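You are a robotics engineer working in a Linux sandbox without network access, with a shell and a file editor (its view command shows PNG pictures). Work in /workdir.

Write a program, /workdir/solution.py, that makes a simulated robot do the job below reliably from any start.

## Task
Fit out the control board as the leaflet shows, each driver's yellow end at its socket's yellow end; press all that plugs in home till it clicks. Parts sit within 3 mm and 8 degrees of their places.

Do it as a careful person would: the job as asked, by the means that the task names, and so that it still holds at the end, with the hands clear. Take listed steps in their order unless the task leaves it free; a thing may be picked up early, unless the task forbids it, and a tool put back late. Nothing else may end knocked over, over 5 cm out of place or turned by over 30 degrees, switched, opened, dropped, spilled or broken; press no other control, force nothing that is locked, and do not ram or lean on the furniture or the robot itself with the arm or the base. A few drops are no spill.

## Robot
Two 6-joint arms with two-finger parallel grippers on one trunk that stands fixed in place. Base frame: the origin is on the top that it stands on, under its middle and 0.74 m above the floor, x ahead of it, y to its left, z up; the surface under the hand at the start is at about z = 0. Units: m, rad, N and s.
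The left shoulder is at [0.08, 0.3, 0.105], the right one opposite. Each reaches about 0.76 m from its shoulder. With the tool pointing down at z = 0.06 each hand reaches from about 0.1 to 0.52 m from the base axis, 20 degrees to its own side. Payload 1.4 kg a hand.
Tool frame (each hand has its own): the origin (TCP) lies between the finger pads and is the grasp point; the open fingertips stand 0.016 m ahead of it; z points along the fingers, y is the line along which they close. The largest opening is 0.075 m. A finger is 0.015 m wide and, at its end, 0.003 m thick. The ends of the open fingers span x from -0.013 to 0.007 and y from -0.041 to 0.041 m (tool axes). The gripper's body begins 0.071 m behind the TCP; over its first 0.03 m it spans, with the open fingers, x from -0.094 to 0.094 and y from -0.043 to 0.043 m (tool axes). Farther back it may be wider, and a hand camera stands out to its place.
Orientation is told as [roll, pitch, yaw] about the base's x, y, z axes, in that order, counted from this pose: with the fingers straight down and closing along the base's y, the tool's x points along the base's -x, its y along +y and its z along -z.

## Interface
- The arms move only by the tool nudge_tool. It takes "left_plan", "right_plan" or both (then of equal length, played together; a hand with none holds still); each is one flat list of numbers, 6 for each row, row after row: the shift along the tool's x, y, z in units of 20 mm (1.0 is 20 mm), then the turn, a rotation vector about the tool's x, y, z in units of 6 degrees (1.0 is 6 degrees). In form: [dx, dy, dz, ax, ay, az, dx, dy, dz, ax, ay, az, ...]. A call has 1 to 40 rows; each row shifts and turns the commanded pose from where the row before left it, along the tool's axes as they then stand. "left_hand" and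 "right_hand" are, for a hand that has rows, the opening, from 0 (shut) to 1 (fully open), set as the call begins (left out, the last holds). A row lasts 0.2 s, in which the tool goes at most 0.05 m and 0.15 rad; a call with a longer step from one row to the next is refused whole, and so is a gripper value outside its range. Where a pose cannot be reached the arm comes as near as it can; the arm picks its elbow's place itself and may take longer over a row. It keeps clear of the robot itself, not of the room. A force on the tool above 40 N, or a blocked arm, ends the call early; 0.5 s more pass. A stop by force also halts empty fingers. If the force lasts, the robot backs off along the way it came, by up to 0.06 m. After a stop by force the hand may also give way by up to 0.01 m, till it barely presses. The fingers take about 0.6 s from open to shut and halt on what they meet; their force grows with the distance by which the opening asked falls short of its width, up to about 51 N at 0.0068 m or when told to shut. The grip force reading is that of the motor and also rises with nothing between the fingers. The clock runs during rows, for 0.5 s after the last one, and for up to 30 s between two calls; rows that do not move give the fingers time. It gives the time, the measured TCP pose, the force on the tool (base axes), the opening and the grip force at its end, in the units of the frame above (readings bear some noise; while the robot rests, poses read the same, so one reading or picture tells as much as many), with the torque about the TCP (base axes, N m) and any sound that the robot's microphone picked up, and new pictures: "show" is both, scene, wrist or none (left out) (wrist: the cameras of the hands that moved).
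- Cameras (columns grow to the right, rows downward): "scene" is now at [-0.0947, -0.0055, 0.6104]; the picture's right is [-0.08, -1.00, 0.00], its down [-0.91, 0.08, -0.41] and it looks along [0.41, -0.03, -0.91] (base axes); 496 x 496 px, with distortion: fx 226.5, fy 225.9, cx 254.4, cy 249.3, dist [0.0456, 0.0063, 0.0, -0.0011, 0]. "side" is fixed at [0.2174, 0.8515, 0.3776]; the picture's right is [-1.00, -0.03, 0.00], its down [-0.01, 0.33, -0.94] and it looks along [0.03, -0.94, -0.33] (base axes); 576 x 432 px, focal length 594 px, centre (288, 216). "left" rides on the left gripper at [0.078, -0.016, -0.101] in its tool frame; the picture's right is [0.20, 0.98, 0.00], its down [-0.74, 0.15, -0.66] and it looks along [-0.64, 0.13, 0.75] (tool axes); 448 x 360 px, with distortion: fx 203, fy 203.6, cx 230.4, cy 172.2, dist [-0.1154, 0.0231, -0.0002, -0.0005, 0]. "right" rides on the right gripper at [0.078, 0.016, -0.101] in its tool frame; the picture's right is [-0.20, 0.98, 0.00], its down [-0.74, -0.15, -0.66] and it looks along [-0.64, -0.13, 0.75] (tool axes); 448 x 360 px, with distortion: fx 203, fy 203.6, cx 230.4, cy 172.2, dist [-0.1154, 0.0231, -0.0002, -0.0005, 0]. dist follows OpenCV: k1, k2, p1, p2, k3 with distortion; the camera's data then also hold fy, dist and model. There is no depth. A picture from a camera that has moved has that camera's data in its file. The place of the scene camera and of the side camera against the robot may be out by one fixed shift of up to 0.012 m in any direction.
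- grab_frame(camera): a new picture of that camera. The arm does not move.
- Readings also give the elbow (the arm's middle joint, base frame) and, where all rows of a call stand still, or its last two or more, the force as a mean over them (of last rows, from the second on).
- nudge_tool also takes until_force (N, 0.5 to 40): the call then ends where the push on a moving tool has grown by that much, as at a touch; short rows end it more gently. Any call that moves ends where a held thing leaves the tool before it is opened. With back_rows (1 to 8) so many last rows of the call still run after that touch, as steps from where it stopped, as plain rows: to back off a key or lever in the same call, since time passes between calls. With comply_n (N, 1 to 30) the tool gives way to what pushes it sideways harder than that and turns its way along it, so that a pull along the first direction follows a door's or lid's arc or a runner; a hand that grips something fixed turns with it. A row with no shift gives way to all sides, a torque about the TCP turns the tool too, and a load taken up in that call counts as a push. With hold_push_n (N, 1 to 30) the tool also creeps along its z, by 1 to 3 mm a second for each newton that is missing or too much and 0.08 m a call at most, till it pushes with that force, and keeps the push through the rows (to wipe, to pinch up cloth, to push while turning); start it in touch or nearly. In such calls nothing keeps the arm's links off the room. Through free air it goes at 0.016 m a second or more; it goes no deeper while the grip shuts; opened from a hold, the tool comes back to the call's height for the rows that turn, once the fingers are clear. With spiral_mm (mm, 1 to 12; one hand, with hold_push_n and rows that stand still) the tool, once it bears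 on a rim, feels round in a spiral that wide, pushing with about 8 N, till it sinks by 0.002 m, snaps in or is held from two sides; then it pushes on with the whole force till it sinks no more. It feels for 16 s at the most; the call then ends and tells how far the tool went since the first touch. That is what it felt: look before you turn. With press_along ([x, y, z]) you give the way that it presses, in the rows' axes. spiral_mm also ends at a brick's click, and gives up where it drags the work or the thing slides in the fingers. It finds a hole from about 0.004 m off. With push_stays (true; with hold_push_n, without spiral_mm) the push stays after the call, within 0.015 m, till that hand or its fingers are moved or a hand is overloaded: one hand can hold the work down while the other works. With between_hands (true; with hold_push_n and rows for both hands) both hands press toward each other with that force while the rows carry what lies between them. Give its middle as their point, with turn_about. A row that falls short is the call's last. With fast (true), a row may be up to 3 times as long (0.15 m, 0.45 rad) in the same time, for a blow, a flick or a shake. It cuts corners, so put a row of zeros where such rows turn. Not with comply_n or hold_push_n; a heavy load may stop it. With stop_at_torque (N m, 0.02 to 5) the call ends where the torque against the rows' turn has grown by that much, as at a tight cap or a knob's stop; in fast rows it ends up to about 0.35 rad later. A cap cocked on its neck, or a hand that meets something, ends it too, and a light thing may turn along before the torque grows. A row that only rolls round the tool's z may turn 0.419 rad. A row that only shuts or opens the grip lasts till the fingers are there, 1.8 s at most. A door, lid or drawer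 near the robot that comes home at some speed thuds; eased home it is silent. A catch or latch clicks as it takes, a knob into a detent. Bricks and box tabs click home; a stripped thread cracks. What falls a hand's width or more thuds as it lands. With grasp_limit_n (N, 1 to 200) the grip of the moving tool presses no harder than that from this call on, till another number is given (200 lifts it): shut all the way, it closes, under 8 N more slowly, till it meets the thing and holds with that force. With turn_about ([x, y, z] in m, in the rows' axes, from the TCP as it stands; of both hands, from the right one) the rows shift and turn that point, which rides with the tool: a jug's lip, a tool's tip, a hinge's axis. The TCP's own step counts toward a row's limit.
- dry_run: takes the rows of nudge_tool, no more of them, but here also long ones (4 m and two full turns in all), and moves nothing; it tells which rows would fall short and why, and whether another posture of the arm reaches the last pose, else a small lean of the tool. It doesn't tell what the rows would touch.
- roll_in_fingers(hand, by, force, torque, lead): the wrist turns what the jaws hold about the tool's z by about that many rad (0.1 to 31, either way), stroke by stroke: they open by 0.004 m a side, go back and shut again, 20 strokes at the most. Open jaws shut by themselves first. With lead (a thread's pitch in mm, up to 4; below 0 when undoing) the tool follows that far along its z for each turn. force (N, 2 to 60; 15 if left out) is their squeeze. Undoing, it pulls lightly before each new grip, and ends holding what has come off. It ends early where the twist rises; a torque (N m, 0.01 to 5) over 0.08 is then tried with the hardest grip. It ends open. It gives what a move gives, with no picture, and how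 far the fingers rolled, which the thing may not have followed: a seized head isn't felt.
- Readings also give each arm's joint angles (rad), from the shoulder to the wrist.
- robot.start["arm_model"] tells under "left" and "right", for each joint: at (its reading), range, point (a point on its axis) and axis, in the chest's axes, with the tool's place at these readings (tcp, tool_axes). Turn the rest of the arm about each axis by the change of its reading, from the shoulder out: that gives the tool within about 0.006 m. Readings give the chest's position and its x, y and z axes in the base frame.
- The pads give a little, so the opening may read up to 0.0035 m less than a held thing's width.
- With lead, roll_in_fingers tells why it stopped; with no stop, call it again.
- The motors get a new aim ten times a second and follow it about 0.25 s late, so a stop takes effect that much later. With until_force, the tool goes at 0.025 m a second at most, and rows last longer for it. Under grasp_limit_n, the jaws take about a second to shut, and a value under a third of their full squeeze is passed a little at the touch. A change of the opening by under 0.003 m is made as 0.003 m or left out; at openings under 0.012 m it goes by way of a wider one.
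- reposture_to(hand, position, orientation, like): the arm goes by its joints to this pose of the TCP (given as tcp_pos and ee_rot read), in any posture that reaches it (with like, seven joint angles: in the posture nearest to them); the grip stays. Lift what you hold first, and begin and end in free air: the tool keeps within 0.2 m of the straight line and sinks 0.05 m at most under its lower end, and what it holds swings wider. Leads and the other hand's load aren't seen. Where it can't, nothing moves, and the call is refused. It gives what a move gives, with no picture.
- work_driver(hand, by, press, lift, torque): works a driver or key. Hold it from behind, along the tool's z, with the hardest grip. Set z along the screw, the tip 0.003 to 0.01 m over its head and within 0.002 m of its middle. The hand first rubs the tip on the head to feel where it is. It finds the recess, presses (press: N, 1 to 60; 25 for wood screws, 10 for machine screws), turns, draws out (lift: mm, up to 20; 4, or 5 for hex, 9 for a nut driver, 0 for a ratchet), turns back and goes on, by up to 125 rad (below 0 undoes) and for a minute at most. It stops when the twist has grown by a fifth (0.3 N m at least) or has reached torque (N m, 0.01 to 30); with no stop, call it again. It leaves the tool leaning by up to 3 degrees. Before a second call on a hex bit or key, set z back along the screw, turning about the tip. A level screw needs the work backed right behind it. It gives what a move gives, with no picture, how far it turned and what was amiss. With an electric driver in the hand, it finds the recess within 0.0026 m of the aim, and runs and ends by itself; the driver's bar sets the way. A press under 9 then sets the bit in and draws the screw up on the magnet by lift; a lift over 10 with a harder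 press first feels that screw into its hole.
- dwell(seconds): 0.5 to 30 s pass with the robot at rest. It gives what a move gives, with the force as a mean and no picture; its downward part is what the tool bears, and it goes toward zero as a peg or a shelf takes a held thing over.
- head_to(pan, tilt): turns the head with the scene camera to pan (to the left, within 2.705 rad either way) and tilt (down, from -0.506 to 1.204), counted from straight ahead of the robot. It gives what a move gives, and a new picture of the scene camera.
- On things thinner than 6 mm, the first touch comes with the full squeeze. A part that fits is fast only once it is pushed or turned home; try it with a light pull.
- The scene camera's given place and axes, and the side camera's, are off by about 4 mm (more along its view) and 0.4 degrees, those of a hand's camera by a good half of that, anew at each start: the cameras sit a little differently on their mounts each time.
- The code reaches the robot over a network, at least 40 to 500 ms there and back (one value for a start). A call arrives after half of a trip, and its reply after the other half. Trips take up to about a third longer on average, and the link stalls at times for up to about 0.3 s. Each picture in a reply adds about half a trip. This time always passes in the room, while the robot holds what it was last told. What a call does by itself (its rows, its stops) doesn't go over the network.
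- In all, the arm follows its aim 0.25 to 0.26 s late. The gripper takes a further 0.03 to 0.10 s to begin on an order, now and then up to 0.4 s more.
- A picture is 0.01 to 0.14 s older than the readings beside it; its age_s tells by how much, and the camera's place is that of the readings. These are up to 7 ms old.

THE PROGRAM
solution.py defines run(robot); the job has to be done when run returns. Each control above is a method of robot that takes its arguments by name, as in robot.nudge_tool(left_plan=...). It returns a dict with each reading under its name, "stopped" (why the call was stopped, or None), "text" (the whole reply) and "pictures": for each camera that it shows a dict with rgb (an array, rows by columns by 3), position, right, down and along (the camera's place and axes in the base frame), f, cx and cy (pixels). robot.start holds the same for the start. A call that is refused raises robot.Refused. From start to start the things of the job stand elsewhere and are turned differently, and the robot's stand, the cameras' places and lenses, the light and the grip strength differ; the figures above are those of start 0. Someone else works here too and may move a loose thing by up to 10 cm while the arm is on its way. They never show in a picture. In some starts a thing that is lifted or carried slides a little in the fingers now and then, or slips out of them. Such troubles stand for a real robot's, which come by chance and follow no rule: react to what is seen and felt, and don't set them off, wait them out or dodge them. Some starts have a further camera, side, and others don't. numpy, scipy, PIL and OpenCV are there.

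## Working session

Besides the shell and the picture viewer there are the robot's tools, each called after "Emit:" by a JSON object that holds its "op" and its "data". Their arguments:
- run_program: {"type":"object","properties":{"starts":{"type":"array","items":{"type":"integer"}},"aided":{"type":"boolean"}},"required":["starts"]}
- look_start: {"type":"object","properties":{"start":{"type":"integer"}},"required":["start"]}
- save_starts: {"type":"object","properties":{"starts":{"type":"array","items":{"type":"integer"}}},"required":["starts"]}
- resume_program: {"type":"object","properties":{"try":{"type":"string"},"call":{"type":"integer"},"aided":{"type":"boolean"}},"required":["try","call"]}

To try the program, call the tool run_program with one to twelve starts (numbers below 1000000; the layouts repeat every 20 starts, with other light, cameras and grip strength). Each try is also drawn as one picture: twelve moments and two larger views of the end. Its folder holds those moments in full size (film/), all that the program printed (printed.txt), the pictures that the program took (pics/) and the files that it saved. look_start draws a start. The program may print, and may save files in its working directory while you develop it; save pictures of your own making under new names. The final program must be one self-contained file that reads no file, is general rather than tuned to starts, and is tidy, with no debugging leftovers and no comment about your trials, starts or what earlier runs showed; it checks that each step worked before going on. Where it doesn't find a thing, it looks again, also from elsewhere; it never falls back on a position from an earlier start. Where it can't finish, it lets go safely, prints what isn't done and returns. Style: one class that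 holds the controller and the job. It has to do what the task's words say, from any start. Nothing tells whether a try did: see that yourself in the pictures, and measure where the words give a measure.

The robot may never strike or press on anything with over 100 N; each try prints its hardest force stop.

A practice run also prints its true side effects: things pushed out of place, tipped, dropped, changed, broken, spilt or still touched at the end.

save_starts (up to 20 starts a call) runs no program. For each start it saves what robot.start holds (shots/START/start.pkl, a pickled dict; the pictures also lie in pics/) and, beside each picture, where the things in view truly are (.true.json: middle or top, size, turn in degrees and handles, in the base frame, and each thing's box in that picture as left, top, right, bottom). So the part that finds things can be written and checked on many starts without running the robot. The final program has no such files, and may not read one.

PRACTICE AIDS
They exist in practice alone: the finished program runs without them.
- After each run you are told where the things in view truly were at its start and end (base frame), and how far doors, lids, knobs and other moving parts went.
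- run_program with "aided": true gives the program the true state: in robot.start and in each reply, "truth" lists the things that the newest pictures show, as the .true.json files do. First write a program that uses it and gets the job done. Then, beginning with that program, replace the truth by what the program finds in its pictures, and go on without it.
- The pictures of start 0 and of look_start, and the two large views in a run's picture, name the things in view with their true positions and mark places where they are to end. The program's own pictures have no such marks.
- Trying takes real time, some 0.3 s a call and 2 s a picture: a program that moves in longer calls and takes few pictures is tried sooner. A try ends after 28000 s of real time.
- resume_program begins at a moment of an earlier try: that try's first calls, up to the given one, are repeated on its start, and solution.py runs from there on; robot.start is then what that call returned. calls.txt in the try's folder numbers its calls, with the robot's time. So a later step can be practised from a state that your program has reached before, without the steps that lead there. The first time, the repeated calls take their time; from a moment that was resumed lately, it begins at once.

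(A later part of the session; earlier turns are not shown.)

Emit:
{"op": "run_program", "data": {"starts": [43,50,51,48,56,41,60,64,65,72,75,77]}}

```text
start 43: the program ran to its end; ended at 452 s after 209 calls; force stops 0; side effects: none; picture: runs/024_start43/film.png
truly, at the start (base frame, m): control board middle [0.415, 0.135, 0.03], turned -90.0 degrees; fan bridge middle [0.494, -0.202, 0.025], turned -50.0 degrees; axis driver module middle [0.268, 0.553, 0.008], turned 19.0 degrees; axis driver module middle [0.45, 0.487, 0.017], turned -142.0 degrees; axis driver module middle [0.342, 0.435, 0.017], turned 60.0 degrees; axis driver module middle [0.381, 0.357, 0.017], turned 67.0 degrees; extruder driver module middle [0.262, 0.403, 0.011], turned 179.0 degrees; blade fuse middle [0.346, -0.021, 0.006], turned 90.0 degrees; blade fuse middle [0.356, -0.182, 0.011], turned 7.0 degrees; blade fuse middle [0.319, -0.098, 0.011], turned 139.0 degrees; bed relay middle [0.507, 0.403, 0.023], turned 2.0 degrees; radio card middle [0.449, 0.345, 0.033], turned -94.0 degrees; memory stick middle [0.337, -0.235, 0.02], turned -90.0 degrees; parts board middle [0.395, -0.155, 0.01], turned -90.0 degrees; parts board middle [0.393, 0.404, 0.01], turned -94.0 degrees
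truly, at the end (base frame, m): control board middle [0.415, 0.135, 0.03], turned -90.0 degrees; fan bridge middle [0.494, -0.202, 0.025], turned -50.0 degrees; axis driver module middle [0.268, 0.553, 0.008], turned 19.0 degrees; axis driver module middle [0.45, 0.487, 0.017], turned -142.0 degrees; axis driver module middle [0.342, 0.435, 0.017], turned 60.0 degrees; axis driver module middle [0.381, 0.357, 0.017], turned 67.0 degrees; extruder driver module middle [0.221, 0.341, 0.011], turned 178.0 degrees; blade fuse middle [0.346, -0.021, 0.006], turned 90.0 degrees; blade fuse middle [0.356, -0.182, 0.011], turned 7.0 degrees; blade fuse middle [0.319, -0.098, 0.011], turned 139.0 degrees; bed relay middle [0.507, 0.403, 0.023], turned 2.0 degrees; radio card middle [0.449, 0.345, 0.033], turned -94.0 degrees; memory stick middle [0.314, 0.045, 0.022], turned -91.0 degrees; parts board middle [0.393, 0.404, 0.01], turned -94.0 degrees; parts board middle [0.395, -0.155, 0.01], turned -90.0 degrees
cpu 82 s, 209 MB

start 50: the program ran to its end; ended at 477 s after 227 calls; force stops 0; side effects: none; picture: runs/024_start50/film.png
truly, at the start (base frame, m): control board middle [0.365, -0.015, 0.03], turned -90.0 degrees; fan bridge middle [0.371, -0.183, 0.025], turned 179.0 degrees; axis driver module middle [0.215, 0.338, 0.013], turned 120.0 degrees; axis driver module middle [0.237, 0.159, 0.017], turned -177.0 degrees; axis driver module middle [0.357, 0.352, 0.017], turned -58.0 degrees; axis driver module middle [0.483, 0.186, 0.01], turned -23.0 degrees; extruder driver module middle [0.373, 0.272, 0.017], turned -22.0 degrees; blade fuse middle [0.267, -0.252, 0.011], turned -54.0 degrees; blade fuse middle [0.359, -0.269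, 0.011], turned -172.0 degrees; blade fuse middle [0.319, -0.242, 0.011], turned -149.0 degrees; bed relay middle [0.359, 0.203, 0.023], turned -75.0 degrees; radio card middle [0.405, 0.2, 0.033], turned -90.0 degrees; memory stick middle [0.287, -0.385, 0.02], turned -90.0 degrees; parts board middle [0.345, 0.255, 0.01], turned -90.0 degrees; parts board middle [0.345, -0.305, 0.01], turned -90.0 degrees; leaflet middle [0.62, -0.009, 0.133], turned -89.0 degrees
truly, at the end (base frame, m): control board middle [0.367, -0.015, 0.03], turned -89.0 degrees; fan bridge middle [0.371, -0.183, 0.025], turned 179.0 degrees; axis driver module middle [0.215, 0.338, 0.013], turned 120.0 degrees; axis driver module middle [0.237, 0.159, 0.017], turned -177.0 degrees; axis driver module middle [0.357, 0.352, 0.017], turned -58.0 degrees; axis driver module middle [0.483, 0.186, 0.01], turned -23.0 degrees; extruder driver module middle [0.373, 0.272, 0.017], turned -22.0 degrees; blade fuse middle [0.267, -0.252, 0.011], turned -54.0 degrees; blade fuse middle [0.359, -0.269, 0.011], turned -172.0 degrees; blade fuse middle [0.319, -0.242, 0.011], turned -149.0 degrees; bed relay middle [0.359, 0.203, 0.023], turned -75.0 degrees; radio card middle [0.405, 0.2, 0.033], turned -90.0 degrees; memory stick middle [0.266, -0.108, 0.021], turned -86.0 degrees; parts board middle [0.345, -0.305, 0.01], turned -90.0 degrees; parts board middle [0.345, 0.255, 0.01], turned -90.0 degrees
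cpu 91 s, 214 MB

start 51: the program ran to its end; ended at 343 s after 171 calls; force stops 0; side effects: none; picture: runs/024_start51/film.png
truly, at the start (base frame, m): control board middle [0.386, -0.077, 0.03], turned -179.0 degrees; fan bridge middle [0.481, -0.446, 0.025], turned 89.0 degrees; axis driver module middle [0.283, 0.353, 0.008], turned -10.0 degrees; axis driver module middle [0.493, 0.18, 0.017], turned -35.0 degrees; axis driver module middle [0.48, 0.082, 0.01], turned -71.0 degrees; axis driver module middle [0.538, 0.148, 0.011], turned 19.0 degrees; extruder driver module middle [0.323, 0.163, 0.017], turned 39.0 degrees; blade fuse middle [0.289, -0.271, 0.009], turned 176.0 degrees; blade fuse middle [0.471, -0.275, 0.011], turned 73.0 degrees; blade fuse middle [0.27, -0.21, 0.002], turned 113.0 degrees; bed relay middle [0.437, 0.298, 0.023], turned 102.0 degrees; radio card middle [0.457, 0.147, 0.033], turned -84.0 degrees; memory stick middle [0.34, -0.468, 0.02], turned -95.0 degrees; parts board middle [0.392, 0.196, 0.01], turned -84.0 degrees; parts board middle [0.404, -0.393, 0.01], turned -95.0 degrees; leaflet middle [0.667, -0.074, 0.133], turned -90.0 degrees
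truly, at the end (base frame, m): control board middle [0.386, -0.077, 0.03], turned -179.0 degrees; fan bridge middle [0.481, -0.446, 0.025], turned 89.0 degrees; axis driver module middle [0.283, 0.353, 0.008], turned -10.0 degrees; axis driver module middle [0.493, 0.18, 0.017], turned -35.0 degrees; axis driver module middle [0.48, 0.082, 0.01], turned -71.0 degrees; axis driver module middle [0.538, 0.148, 0.011], turned 19.0 degrees; extruder driver module middle [0.323, 0.163, 0.017], turned 39.0 degrees; blade fuse middle [0.289, -0.271, 0.009], turned 176.0 degrees; blade fuse middle [0.471, -0.275, 0.011], turned 73.0 degrees; blade fuse middle [0.27, -0.21, 0.002], turned 113.0 degrees; bed relay middle [0.437, 0.298, 0.023], turned 102.0 degrees; radio card middle [0.457, 0.147, 0.033], turned -84.0 degrees; memory stick middle [0.295, 0.023, 0.022], turned 1.0 degrees; parts board middle [0.404, -0.393, 0.01], turned -95.0 degrees; parts board middle [0.392, 0.196, 0.01], turned -84.0 degrees
cpu 81 s, 205 MB

start 48: the program ran to its end; ended at 902 s after 495 calls; force stops 0; side effects: cb stick is still touched; picture: runs/024_start48/film.png
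truly, at the start (base frame, m): control board middle [0.345, 0.036, 0.03], turned -25.0 degrees; fan bridge middle [0.416, -0.289, 0.025], turned 87.0 degrees; axis driver module middle [0.241, 0.411, 0.008], turned -23.0 degrees; axis driver module middle [0.28, 0.19, 0.012], turned -84.0 degrees; axis driver module middle [0.352, 0.229, 0.017], turned 126.0 degrees; axis driver module middle [0.415, 0.236, 0.017], turned -166.0 degrees; extruder driver module middle [0.429, 0.383, 0.017], turned 157.0 degrees; blade fuse middle [0.291, -0.202, 0.011], turned 124.0 degrees; blade fuse middle [0.33, -0.358, 0.011], turned 34.0 degrees; blade fuse middle [0.342, -0.2, 0.011], turned -38.0 degrees; bed relay middle [0.337, 0.399, 0.023], turned 88.0 degrees; radio card middle [0.455, 0.25, 0.033], turned -90.0 degrees; memory stick middle [0.331, -0.325, 0.02], turned -87.0 degrees; parts board middle [0.395, 0.305, 0.01], turned -90.0 degrees; parts board middle [0.385, -0.242, 0.01], turned -87.0 degrees; leaflet middle [0.664, 0.04, 0.133], turned -94.0 degrees
truly, at the end (base frame, m): control board middle [0.345, 0.036, 0.03], turned -26.0 degrees; fan bridge middle [0.416, -0.289, 0.025], turned 87.0 degrees; axis driver module middle [0.241, 0.411, 0.008], turned -23.0 degrees; axis driver module middle [0.28, 0.19, 0.012], turned -84.0 degrees; axis driver module middle [0.352, 0.229, 0.017], turned 126.0 degrees; axis driver module middle [0.415, 0.236, 0.017], turned -166.0 degrees; extruder driver module middle [0.429, 0.383, 0.017], turned 157.0 degrees; blade fuse middle [0.291, -0.202, 0.011], turned 124.0 degrees; blade fuse middle [0.33, -0.358, 0.011], turned 34.0 degrees; blade fuse middle [0.342, -0.2, 0.011], turned -38.0 degrees; bed relay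 middle [0.337, 0.399, 0.023], turned 88.0 degrees; radio card middle [0.455, 0.25, 0.033], turned -90.0 degrees; memory stick middle [0.374, -0.107, 0.022], turned 154.0 degrees; parts board middle [0.385, -0.242, 0.01], turned -87.0 degrees; leaflet middle [0.664, 0.04, 0.133], turned -94.0 degrees; parts board middle [0.395, 0.305, 0.01], turned -90.0 degrees
the ivory stick is not found
the stick does not go in
cut short
cpu 145 s, 206 MB

start 56: the program ran to its end; ended at 815 s after 386 calls; force stops 0; side effects: none; picture: runs/024_start56/film.png
truly, at the start (base frame, m): control board middle [0.302, 0.103, 0.03], turned -84.0 degrees; fan bridge middle [0.422, -0.296, 0.025], turned -44.0 degrees; axis driver module middle [0.179, 0.487, 0.008], turned 66.0 degrees; axis driver module middle [0.346, 0.496, 0.008], turned 56.0 degrees; axis driver module middle [0.244, 0.305, 0.017], turned 117.0 degrees; axis driver module middle [0.186, 0.295, 0.017], turned -104.0 degrees; extruder driver module middle [0.273, 0.261, 0.017], turned 60.0 degrees; blade fuse middle [0.166, -0.15, 0.002], turned 77.0 degrees; blade fuse middle [0.268, -0.254, 0.011], turned 148.0 degrees; blade fuse middle [0.17, -0.064, 0.002], turned -170.0 degrees; bed relay middle [0.379, 0.352, 0.023], turned 87.0 degrees; radio card middle [0.355, 0.3, 0.033], turned -90.0 degrees; memory stick middle [0.239, -0.304, 0.02], turned -91.0 degrees; parts board middle [0.295, 0.355, 0.01], turned -90.0 degrees; parts board middle [0.298, -0.225, 0.01], turned -91.0 degrees; leaflet middle [0.571, 0.056, 0.133], turned -93.0 degrees
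truly, at the end (base frame, m): control board middle [0.3, -0.031, 0.037], turned -15.0 degrees; fan bridge middle [0.422, -0.296, 0.025], turned -44.0 degrees; axis driver module middle [0.179, 0.487, 0.008], turned 66.0 degrees; axis driver module middle [0.293, 0.484, 0.008], turned 54.0 degrees; axis driver module middle [0.244, 0.305, 0.017], turned 117.0 degrees; axis driver module middle [0.186, 0.295, 0.017], turned -104.0 degrees; extruder driver module middle [0.273, 0.261, 0.017], turned 60.0 degrees; blade fuse middle [0.166, -0.15, 0.002], turned 77.0 degrees; blade fuse middle [0.269, -0.254, 0.011], turned 148.0 degrees; blade fuse middle [0.17, -0.064, 0.002], turned -170.0 degrees; bed relay middle [0.379, 0.352, 0.023], turned 87.0 degrees; radio card middle [0.355, 0.3, 0.033], turned -90.0 degrees; memory stick middle [0.362, -0.156, 0.037], turned -11.0 degrees; parts board middle [0.298, -0.224, 0.01], turned -91.0 degrees; leaflet middle [0.571, 0.056, 0.133], turned -93.0 degrees; parts board middle [0.295, 0.355, 0.01], turned -90.0 degrees
the stick is not where it was
the stick is not where it was
the control board has been moved
the control board has been moved
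the control board has been moved
the control board has been moved
the control board has been moved
cut short
cpu 180 s, 214 MB

start 41: the program ran to its end; ended at 702 s after 329 calls; force stops 0; side effects: none; picture: runs/024_start41/film.png
truly, at the start (base frame, m): control board middle [0.366, -0.05, 0.03], turned 10.0 degrees; fan bridge middle [0.517, -0.367, 0.025], turned -51.0 degrees; axis driver module middle [0.248, 0.265, 0.011], turned -176.0 degrees; axis driver module middle [0.519, 0.347, 0.011], turned 53.0 degrees; axis driver module middle [0.362, 0.16, 0.017], turned 169.0 degrees; axis driver module middle [0.468, 0.123, 0.008], turned -74.0 degrees; extruder driver module middle [0.552, 0.167, 0.012], turned 4.0 degrees; blade fuse middle [0.374, -0.261, 0.011], turned -104.0 degrees; blade fuse middle [0.356, -0.421, 0.011], turned -20.0 degrees; blade fuse middle [0.29, -0.202, 0.011], turned -179.0 degrees; bed relay middle [0.482, 0.25, 0.023], turned 22.0 degrees; radio card middle [0.452, 0.204, 0.033], turned -84.0 degrees; memory stick middle [0.337, -0.382, 0.02], turned -89.0 degrees; parts board middle [0.394, -0.302, 0.01], turned -89.0 degrees; parts board middle [0.387, 0.253, 0.01], turned -84.0 degrees; leaflet middle [0.668, -0.016, 0.133], turned -86.0 degrees
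truly, at the end (base frame, m): control board middle [0.366, -0.05, 0.03], turned 10.0 degrees; fan bridge middle [0.517, -0.367, 0.025], turned -51.0 degrees; axis driver module middle [0.248, 0.265, 0.011], turned -176.0 degrees; axis driver module middle [0.519, 0.347, 0.011], turned 53.0 degrees; axis driver module middle [0.362, 0.16, 0.017], turned 169.0 degrees; axis driver module middle [0.468, 0.123, 0.008], turned -74.0 degrees; extruder driver module middle [0.552, 0.167, 0.012], turned 4.0 degrees; blade fuse middle [0.374, -0.261, 0.011], turned -104.0 degrees; blade fuse middle [0.356, -0.421, 0.011], turned -20.0 degrees; blade fuse middle [0.29, -0.202, 0.011], turned -179.0 degrees; bed relay middle [0.482, 0.25, 0.023], turned 22.0 degrees; radio card middle [0.452, 0.204, 0.033], turned -84.0 degrees; memory stick middle [0.471, -0.135, 0.022], turned 10.0 degrees; parts board middle [0.394, -0.302, 0.01], turned -89.0 degrees; parts board middle [0.387, 0.253, 0.01], turned -84.0 degrees
the stick sits askew in the fingers
the stick sits askew in the fingers
the left hand has no room to take the stick
the stick sits askew in the fingers
the left hand has no room to take the stick
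cpu 118 s, 211 MB

start 60: the program ran to its end; ended at 403 s after 188 calls; force stops 0; side effects: none; picture: runs/024_start60/film.png
truly, at the start (base frame, m): control board middle [0.248, -0.03, 0.03], turned 163.0 degrees; fan bridge middle [0.382, -0.28, 0.029], turned -72.0 degrees; axis driver module middle [0.199, 0.319, 0.017], turned 88.0 degrees; axis driver module middle [0.347, 0.221, 0.017], turned -110.0 degrees; axis driver module middle [0.188, 0.164, 0.017], turned 136.0 degrees; axis driver module middle [0.232, 0.29, 0.017], turned 90.0 degrees; extruder driver module middle [0.35, 0.343, 0.017], turned -101.0 degrees; blade fuse middle [0.222, -0.245, 0.011], turned 73.0 degrees; blade fuse middle [0.296, -0.297, 0.011], turned 169.0 degrees; blade fuse middle [0.228, -0.191, 0.011], turned -109.0 degrees; bed relay middle [0.405, 0.246, 0.023], turned 2.0 degrees; radio card middle [0.348, 0.187, 0.033], turned -95.0 degrees; memory stick middle [0.237, -0.385, 0.02], turned -90.0 degrees; parts board middle [0.295, -0.305, 0.01], turned -90.0 degrees; parts board middle [0.293, 0.248, 0.01], turned -95.0 degrees; leaflet middle [0.565, -0.043, 0.133], turned -91.0 degrees
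truly, at the end (base frame, m): control board middle [0.251, -0.027, 0.03], turned 161.0 degrees; fan bridge middle [0.382, -0.28, 0.029], turned -72.0 degrees; axis driver module middle [0.199, 0.319, 0.017], turned 88.0 degrees; axis driver module middle [0.347, 0.221, 0.017], turned -110.0 degrees; axis driver module middle [0.188, 0.165, 0.017], turned 137.0 degrees; axis driver module middle [0.232, 0.29, 0.017], turned 90.0 degrees; extruder driver module middle [0.35, 0.343, 0.017], turned -101.0 degrees; blade fuse middle [0.222, -0.245, 0.011], turned 73.0 degrees; blade fuse middle [0.296, -0.297, 0.011], turned 169.0 degrees; blade fuse middle [0.228, -0.191, 0.011], turned -109.0 degrees; bed relay middle [0.405, 0.246, 0.023], turned 2.0 degrees; radio card middle [0.348, 0.187, 0.033], turned -95.0 degrees; memory stick middle [0.198, 0.098, 0.021], turned -18.0 degrees; parts board middle [0.295, -0.305, 0.01], turned -90.0 degrees; parts board middle [0.293, 0.248, 0.01], turned -95.0 degrees
cpu 81 s, 212 MB

start 64: the program ran to its end; ended at 324 s after 156 calls; force stops 0; side effects: none; picture: runs/024_start64/film.png
truly, at the start (base frame, m): control board middle [0.236, 0.016, 0.03], turned -7.0 degrees; fan bridge middle [0.357, -0.262, 0.029], turned -89.0 degrees; axis driver module middle [0.125, 0.368, 0.008], turned 17.0 degrees; axis driver module middle [0.409, 0.281, 0.017], turned -121.0 degrees; axis driver module middle [0.356, 0.408, 0.017], turned -79.0 degrees; axis driver module middle [0.226, 0.406, 0.017], turned -37.0 degrees; extruder driver module middle [0.348, 0.2, 0.016], turned -76.0 degrees; blade fuse middle [0.176, -0.218, 0.007], turned 171.0 degrees; blade fuse middle [0.427, -0.168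, 0.007], turned 0.0 degrees; blade fuse middle [0.275, -0.219, 0.011], turned 176.0 degrees; bed relay middle [0.229, 0.269, 0.023], turned 112.0 degrees; radio card middle [0.36, 0.251, 0.033], turned -88.0 degrees; memory stick middle [0.246, -0.343, 0.02], turned -89.0 degrees; parts board middle [0.298, 0.304, 0.01], turned -88.0 degrees; parts board middle [0.302, -0.263, 0.01], turned -89.0 degrees; leaflet middle [0.574, 0.045, 0.133], turned -90.0 degrees
truly, at the end (base frame, m): control board middle [0.235, 0.015, 0.03], turned -7.0 degrees; fan bridge middle [0.357, -0.262, 0.029], turned -89.0 degrees; axis driver module middle [0.125, 0.368, 0.008], turned 17.0 degrees; axis driver module middle [0.409, 0.281, 0.017], turned -121.0 degrees; axis driver module middle [0.356, 0.408, 0.017], turned -79.0 degrees; axis driver module middle [0.226, 0.406, 0.017], turned -37.0 degrees; extruder driver module middle [0.348, 0.2, 0.016], turned -76.0 degrees; blade fuse middle [0.176, -0.218, 0.007], turned 171.0 degrees; blade fuse middle [0.427, -0.168, 0.007], turned 0.0 degrees; blade fuse middle [0.275, -0.219, 0.011], turned 176.0 degrees; bed relay middle [0.229, 0.269, 0.023], turned 112.0 degrees; radio card middle [0.36, 0.251, 0.033], turned -88.0 degrees; memory stick middle [0.313, -0.096, 0.022], turned -5.0 degrees; parts board middle [0.298, 0.304, 0.01], turned -88.0 degrees; parts board middle [0.302, -0.263, 0.01], turned -89.0 degrees
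cpu 76 s, 196 MB

start 65: the program ran to its end; ended at 400 s after 201 calls; force stops 0; side effects: none; picture: runs/024_start65/film.png
truly, at the start (base frame, m): control board middle [0.302, 0.039, 0.03], turned 109.0 degrees; fan bridge middle [0.453, -0.35, 0.02], turned 78.0 degrees; axis driver module middle [0.233, 0.43, 0.011], turned 97.0 degrees; axis driver module middle [0.215, 0.326, 0.01], turned 158.0 degrees; axis driver module middle [0.459, 0.275, 0.017], turned -97.0 degrees; axis driver module middle [0.309, 0.294, 0.017], turned -164.0 degrees; extruder driver module middle [0.242, 0.231, 0.017], turned -60.0 degrees; blade fuse middle [0.342, -0.174, 0.011], turned 105.0 degrees; blade fuse middle [0.236, -0.248, 0.011], turned 11.0 degrees; blade fuse middle [0.244, -0.208, 0.011], turned -20.0 degrees; bed relay middle [0.392, 0.387, 0.023], turned 144.0 degrees; radio card middle [0.405, 0.25, 0.033], turned -90.0 degrees; memory stick middle [0.286, -0.343, 0.02], turned -88.0 degrees; parts board middle [0.345, 0.305, 0.01], turned -90.0 degrees; parts board middle [0.341, -0.261, 0.01], turned -88.0 degrees; leaflet middle [0.623, 0.045, 0.133], turned -92.0 degrees
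truly, at the end (base frame, m): control board middle [0.302, 0.039, 0.03], turned 109.0 degrees; fan bridge middle [0.453, -0.35, 0.02], turned 78.0 degrees; axis driver module middle [0.233, 0.43, 0.011], turned 97.0 degrees; axis driver module middle [0.215, 0.326, 0.01], turned 158.0 degrees; axis driver module middle [0.459, 0.275, 0.017], turned -97.0 degrees; axis driver module middle [0.309, 0.294, 0.017], turned -164.0 degrees; extruder driver module middle [0.242, 0.231, 0.017], turned -60.0 degrees; blade fuse middle [0.342, -0.174, 0.011], turned 105.0 degrees; blade fuse middle [0.236, -0.248, 0.011], turned 11.0 degrees; blade fuse middle [0.244, -0.208, 0.011], turned -20.0 degrees; bed relay middle [0.392, 0.387, 0.023], turned 144.0 degrees; radio card middle [0.405, 0.25, 0.033], turned -90.0 degrees; memory stick middle [0.369, 0.157, 0.021], turned -72.0 degrees; parts board middle [0.345, 0.305, 0.01], turned -90.0 degrees; parts board middle [0.341, -0.261, 0.01], turned -88.0 degrees
the left hand is held off the stick
cpu 87 s, 205 MB

start 72: the program ran to its end; ended at 587 s after 311 calls; force stops 0; side effects: none; picture: runs/024_start72/film.png
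truly, at the start (base frame, m): control board middle [0.338, -0.081, 0.03], turned 89.0 degrees; fan bridge middle [0.428, -0.411, 0.029], turned 110.0 degrees; axis driver module middle [0.256, 0.229, 0.017], turned 78.0 degrees; axis driver module middle [0.273, 0.318, 0.008], turned -40.0 degrees; axis driver module middle [0.218, 0.144, 0.011], turned -161.0 degrees; axis driver module middle [0.385, 0.208, 0.017], turned 138.0 degrees; extruder driver module middle [0.345, 0.299, 0.017], turned 133.0 degrees; blade fuse middle [0.223, -0.323, 0.002], turned -155.0 degrees; blade fuse middle [0.319, -0.373, 0.011], turned -123.0 degrees; blade fuse middle [0.335, -0.267, 0.011], turned -178.0 degrees; bed relay middle [0.446, 0.306, 0.023], turned 65.0 degrees; radio card middle [0.408, 0.151, 0.033], turned -87.0 degrees; memory stick middle [0.298, -0.441, 0.02], turned -96.0 degrees; parts board middle [0.364, -0.367, 0.01], turned -96.0 degrees; parts board middle [0.346, 0.203, 0.01], turned -87.0 degrees; leaflet middle [0.619, -0.073, 0.133], turned -90.0 degrees
truly, at the end (base frame, m): control board middle [0.338, -0.081, 0.03], turned 89.0 degrees; fan bridge middle [0.428, -0.411, 0.029], turned 110.0 degrees; axis driver module middle [0.256, 0.229, 0.017], turned 78.0 degrees; axis driver module middle [0.273, 0.318, 0.008], turned -40.0 degrees; axis driver module middle [0.218, 0.144, 0.011], turned -161.0 degrees; axis driver module middle [0.385, 0.208, 0.017], turned 138.0 degrees; extruder driver module middle [0.345, 0.299, 0.017], turned 133.0 degrees; blade fuse middle [0.223, -0.323, 0.002], turned -155.0 degrees; blade fuse middle [0.319, -0.373, 0.011], turned -123.0 degrees; blade fuse middle [0.335, -0.267, 0.011], turned -178.0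 degrees; bed relay middle [0.446, 0.306, 0.023], turned 65.0 degrees; radio card middle [0.408, 0.151, 0.033], turned -87.0 degrees; memory stick middle [0.44, 0.008, 0.022], turned 89.0 degrees; parts board middle [0.364, -0.367, 0.01], turned -96.0 degrees; parts board middle [0.346, 0.203, 0.01], turned -87.0 degrees
the left hand is held off the stick
the left hand finds no clear way
cpu 111 s, 204 MB

start 75: the program ran to its end; ended at 394 s after 190 calls; force stops 0; side effects: none; picture: runs/024_start75/film.png
truly, at the start (base frame, m): control board middle [0.415, 0.035, 0.03], turned -90.0 degrees; fan bridge middle [0.498, -0.344, 0.025], turned -20.0 degrees; axis driver module middle [0.222, 0.375, 0.008], turned -94.0 degrees; axis driver module middle [0.46, 0.208, 0.017], turned -170.0 degrees; axis driver module middle [0.39, 0.212, 0.017], turned 132.0 degrees; axis driver module middle [0.453, 0.285, 0.017], turned -108.0 degrees; extruder driver module middle [0.393, 0.398, 0.017], turned 5.0 degrees; blade fuse middle [0.382, -0.119, 0.002], turned 150.0 degrees; blade fuse middle [0.401, -0.167, 0.011], turned 158.0 degrees; blade fuse middle [0.285, -0.231, 0.011], turned -126.0 degrees; bed relay middle [0.251, 0.269, 0.016], turned 158.0 degrees; radio card middle [0.449, 0.242, 0.033], turned -92.0 degrees; memory stick middle [0.336, -0.342, 0.02], turned -88.0 degrees; parts board middle [0.392, 0.299, 0.01], turned -92.0 degrees; parts board middle [0.392, -0.26, 0.01], turned -88.0 degrees; leaflet middle [0.664, 0.01, 0.133], turned -89.0 degrees
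truly, at the end (base frame, m): control board middle [0.414, 0.035, 0.03], turned -90.0 degrees; fan bridge middle [0.498, -0.344, 0.025], turned -20.0 degrees; axis driver module middle [0.222, 0.375, 0.008], turned -94.0 degrees; axis driver module middle [0.48, 0.23, 0.017], turned 175.0 degrees; axis driver module middle [0.39, 0.212, 0.017], turned 132.0 degrees; axis driver module middle [0.453, 0.285, 0.017], turned -108.0 degrees; extruder driver module middle [0.393, 0.398, 0.017], turned 5.0 degrees; blade fuse middle [0.382, -0.119, 0.002], turned 150.0 degrees; blade fuse middle [0.401, -0.167, 0.011], turned 158.0 degrees; blade fuse middle [0.285, -0.231, 0.011], turned -126.0 degrees; bed relay middle [0.251, 0.269, 0.016], turned 158.0 degrees; radio card middle [0.449, 0.242, 0.033], turned -92.0 degrees; memory stick middle [0.312, -0.053, 0.022], turned 87.0 degrees; parts board middle [0.392, 0.299, 0.01], turned -92.0 degrees; parts board middle [0.392, -0.26, 0.01], turned -88.0 degrees
cpu 76 s, 210 MB

start 77: the program ran to its end; ended at 700 s after 352 calls; force stops 0; side effects: none; picture: runs/024_start77/film.png
truly, at the start (base frame, m): control board middle [0.315, -0.015, 0.03], turned -90.0 degrees; fan bridge middle [0.371, -0.397, 0.025], turned -121.0 degrees; axis driver module middle [0.143, 0.327, 0.008], turned 64.0 degrees; axis driver module middle [0.167, 0.14, 0.011], turned -136.0 degrees; axis driver module middle [0.339, 0.339, 0.017], turned 138.0 degrees; axis driver module middle [0.381, 0.341, 0.017], turned -149.0 degrees; extruder driver module middle [0.256, 0.277, 0.017], turned -133.0 degrees; blade fuse middle [0.17, -0.166, 0.002], turned -103.0 degrees; blade fuse middle [0.271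, -0.383, 0.011], turned 170.0 degrees; blade fuse middle [0.25, -0.216, 0.011], turned -138.0 degrees; bed relay middle [0.453, 0.216, 0.017], turned -15.0 degrees; radio card middle [0.355, 0.2, 0.033], turned -90.0 degrees; memory stick middle [0.233, -0.413, 0.02], turned -96.0 degrees; parts board middle [0.295, 0.255, 0.01], turned -90.0 degrees; parts board middle [0.3, -0.34, 0.01], turned -96.0 degrees; leaflet middle [0.577, -0.034, 0.133], turned -89.0 degrees
truly, at the end (base frame, m): control board middle [0.324, -0.014, 0.03], turned -87.0 degrees; fan bridge middle [0.371, -0.397, 0.025], turned -121.0 degrees; axis driver module middle [0.143, 0.327, 0.008], turned 64.0 degrees; axis driver module middle [0.167, 0.14, 0.011], turned -136.0 degrees; axis driver module middle [0.339, 0.339, 0.017], turned 138.0 degrees; axis driver module middle [0.381, 0.341, 0.017], turned -149.0 degrees; extruder driver module middle [0.256, 0.277, 0.017], turned -133.0 degrees; blade fuse middle [0.17, -0.166, 0.002], turned -103.0 degrees; blade fuse middle [0.271, -0.383, 0.011], turned 170.0 degrees; blade fuse middle [0.25, -0.216, 0.011], turned -138.0 degrees; bed relay middle [0.453, 0.216, 0.017], turned -15.0 degrees; radio card middle [0.355, 0.2, 0.033], turned -90.0 degrees; memory stick middle [0.227, -0.109, 0.022], turned -88.0 degrees; parts board middle [0.3, -0.34, 0.01], turned -96.0 degrees; parts board middle [0.295, 0.255, 0.01], turned -90.0 degrees
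the right hand is held off the stick
cpu 109 s, 212 MB
```

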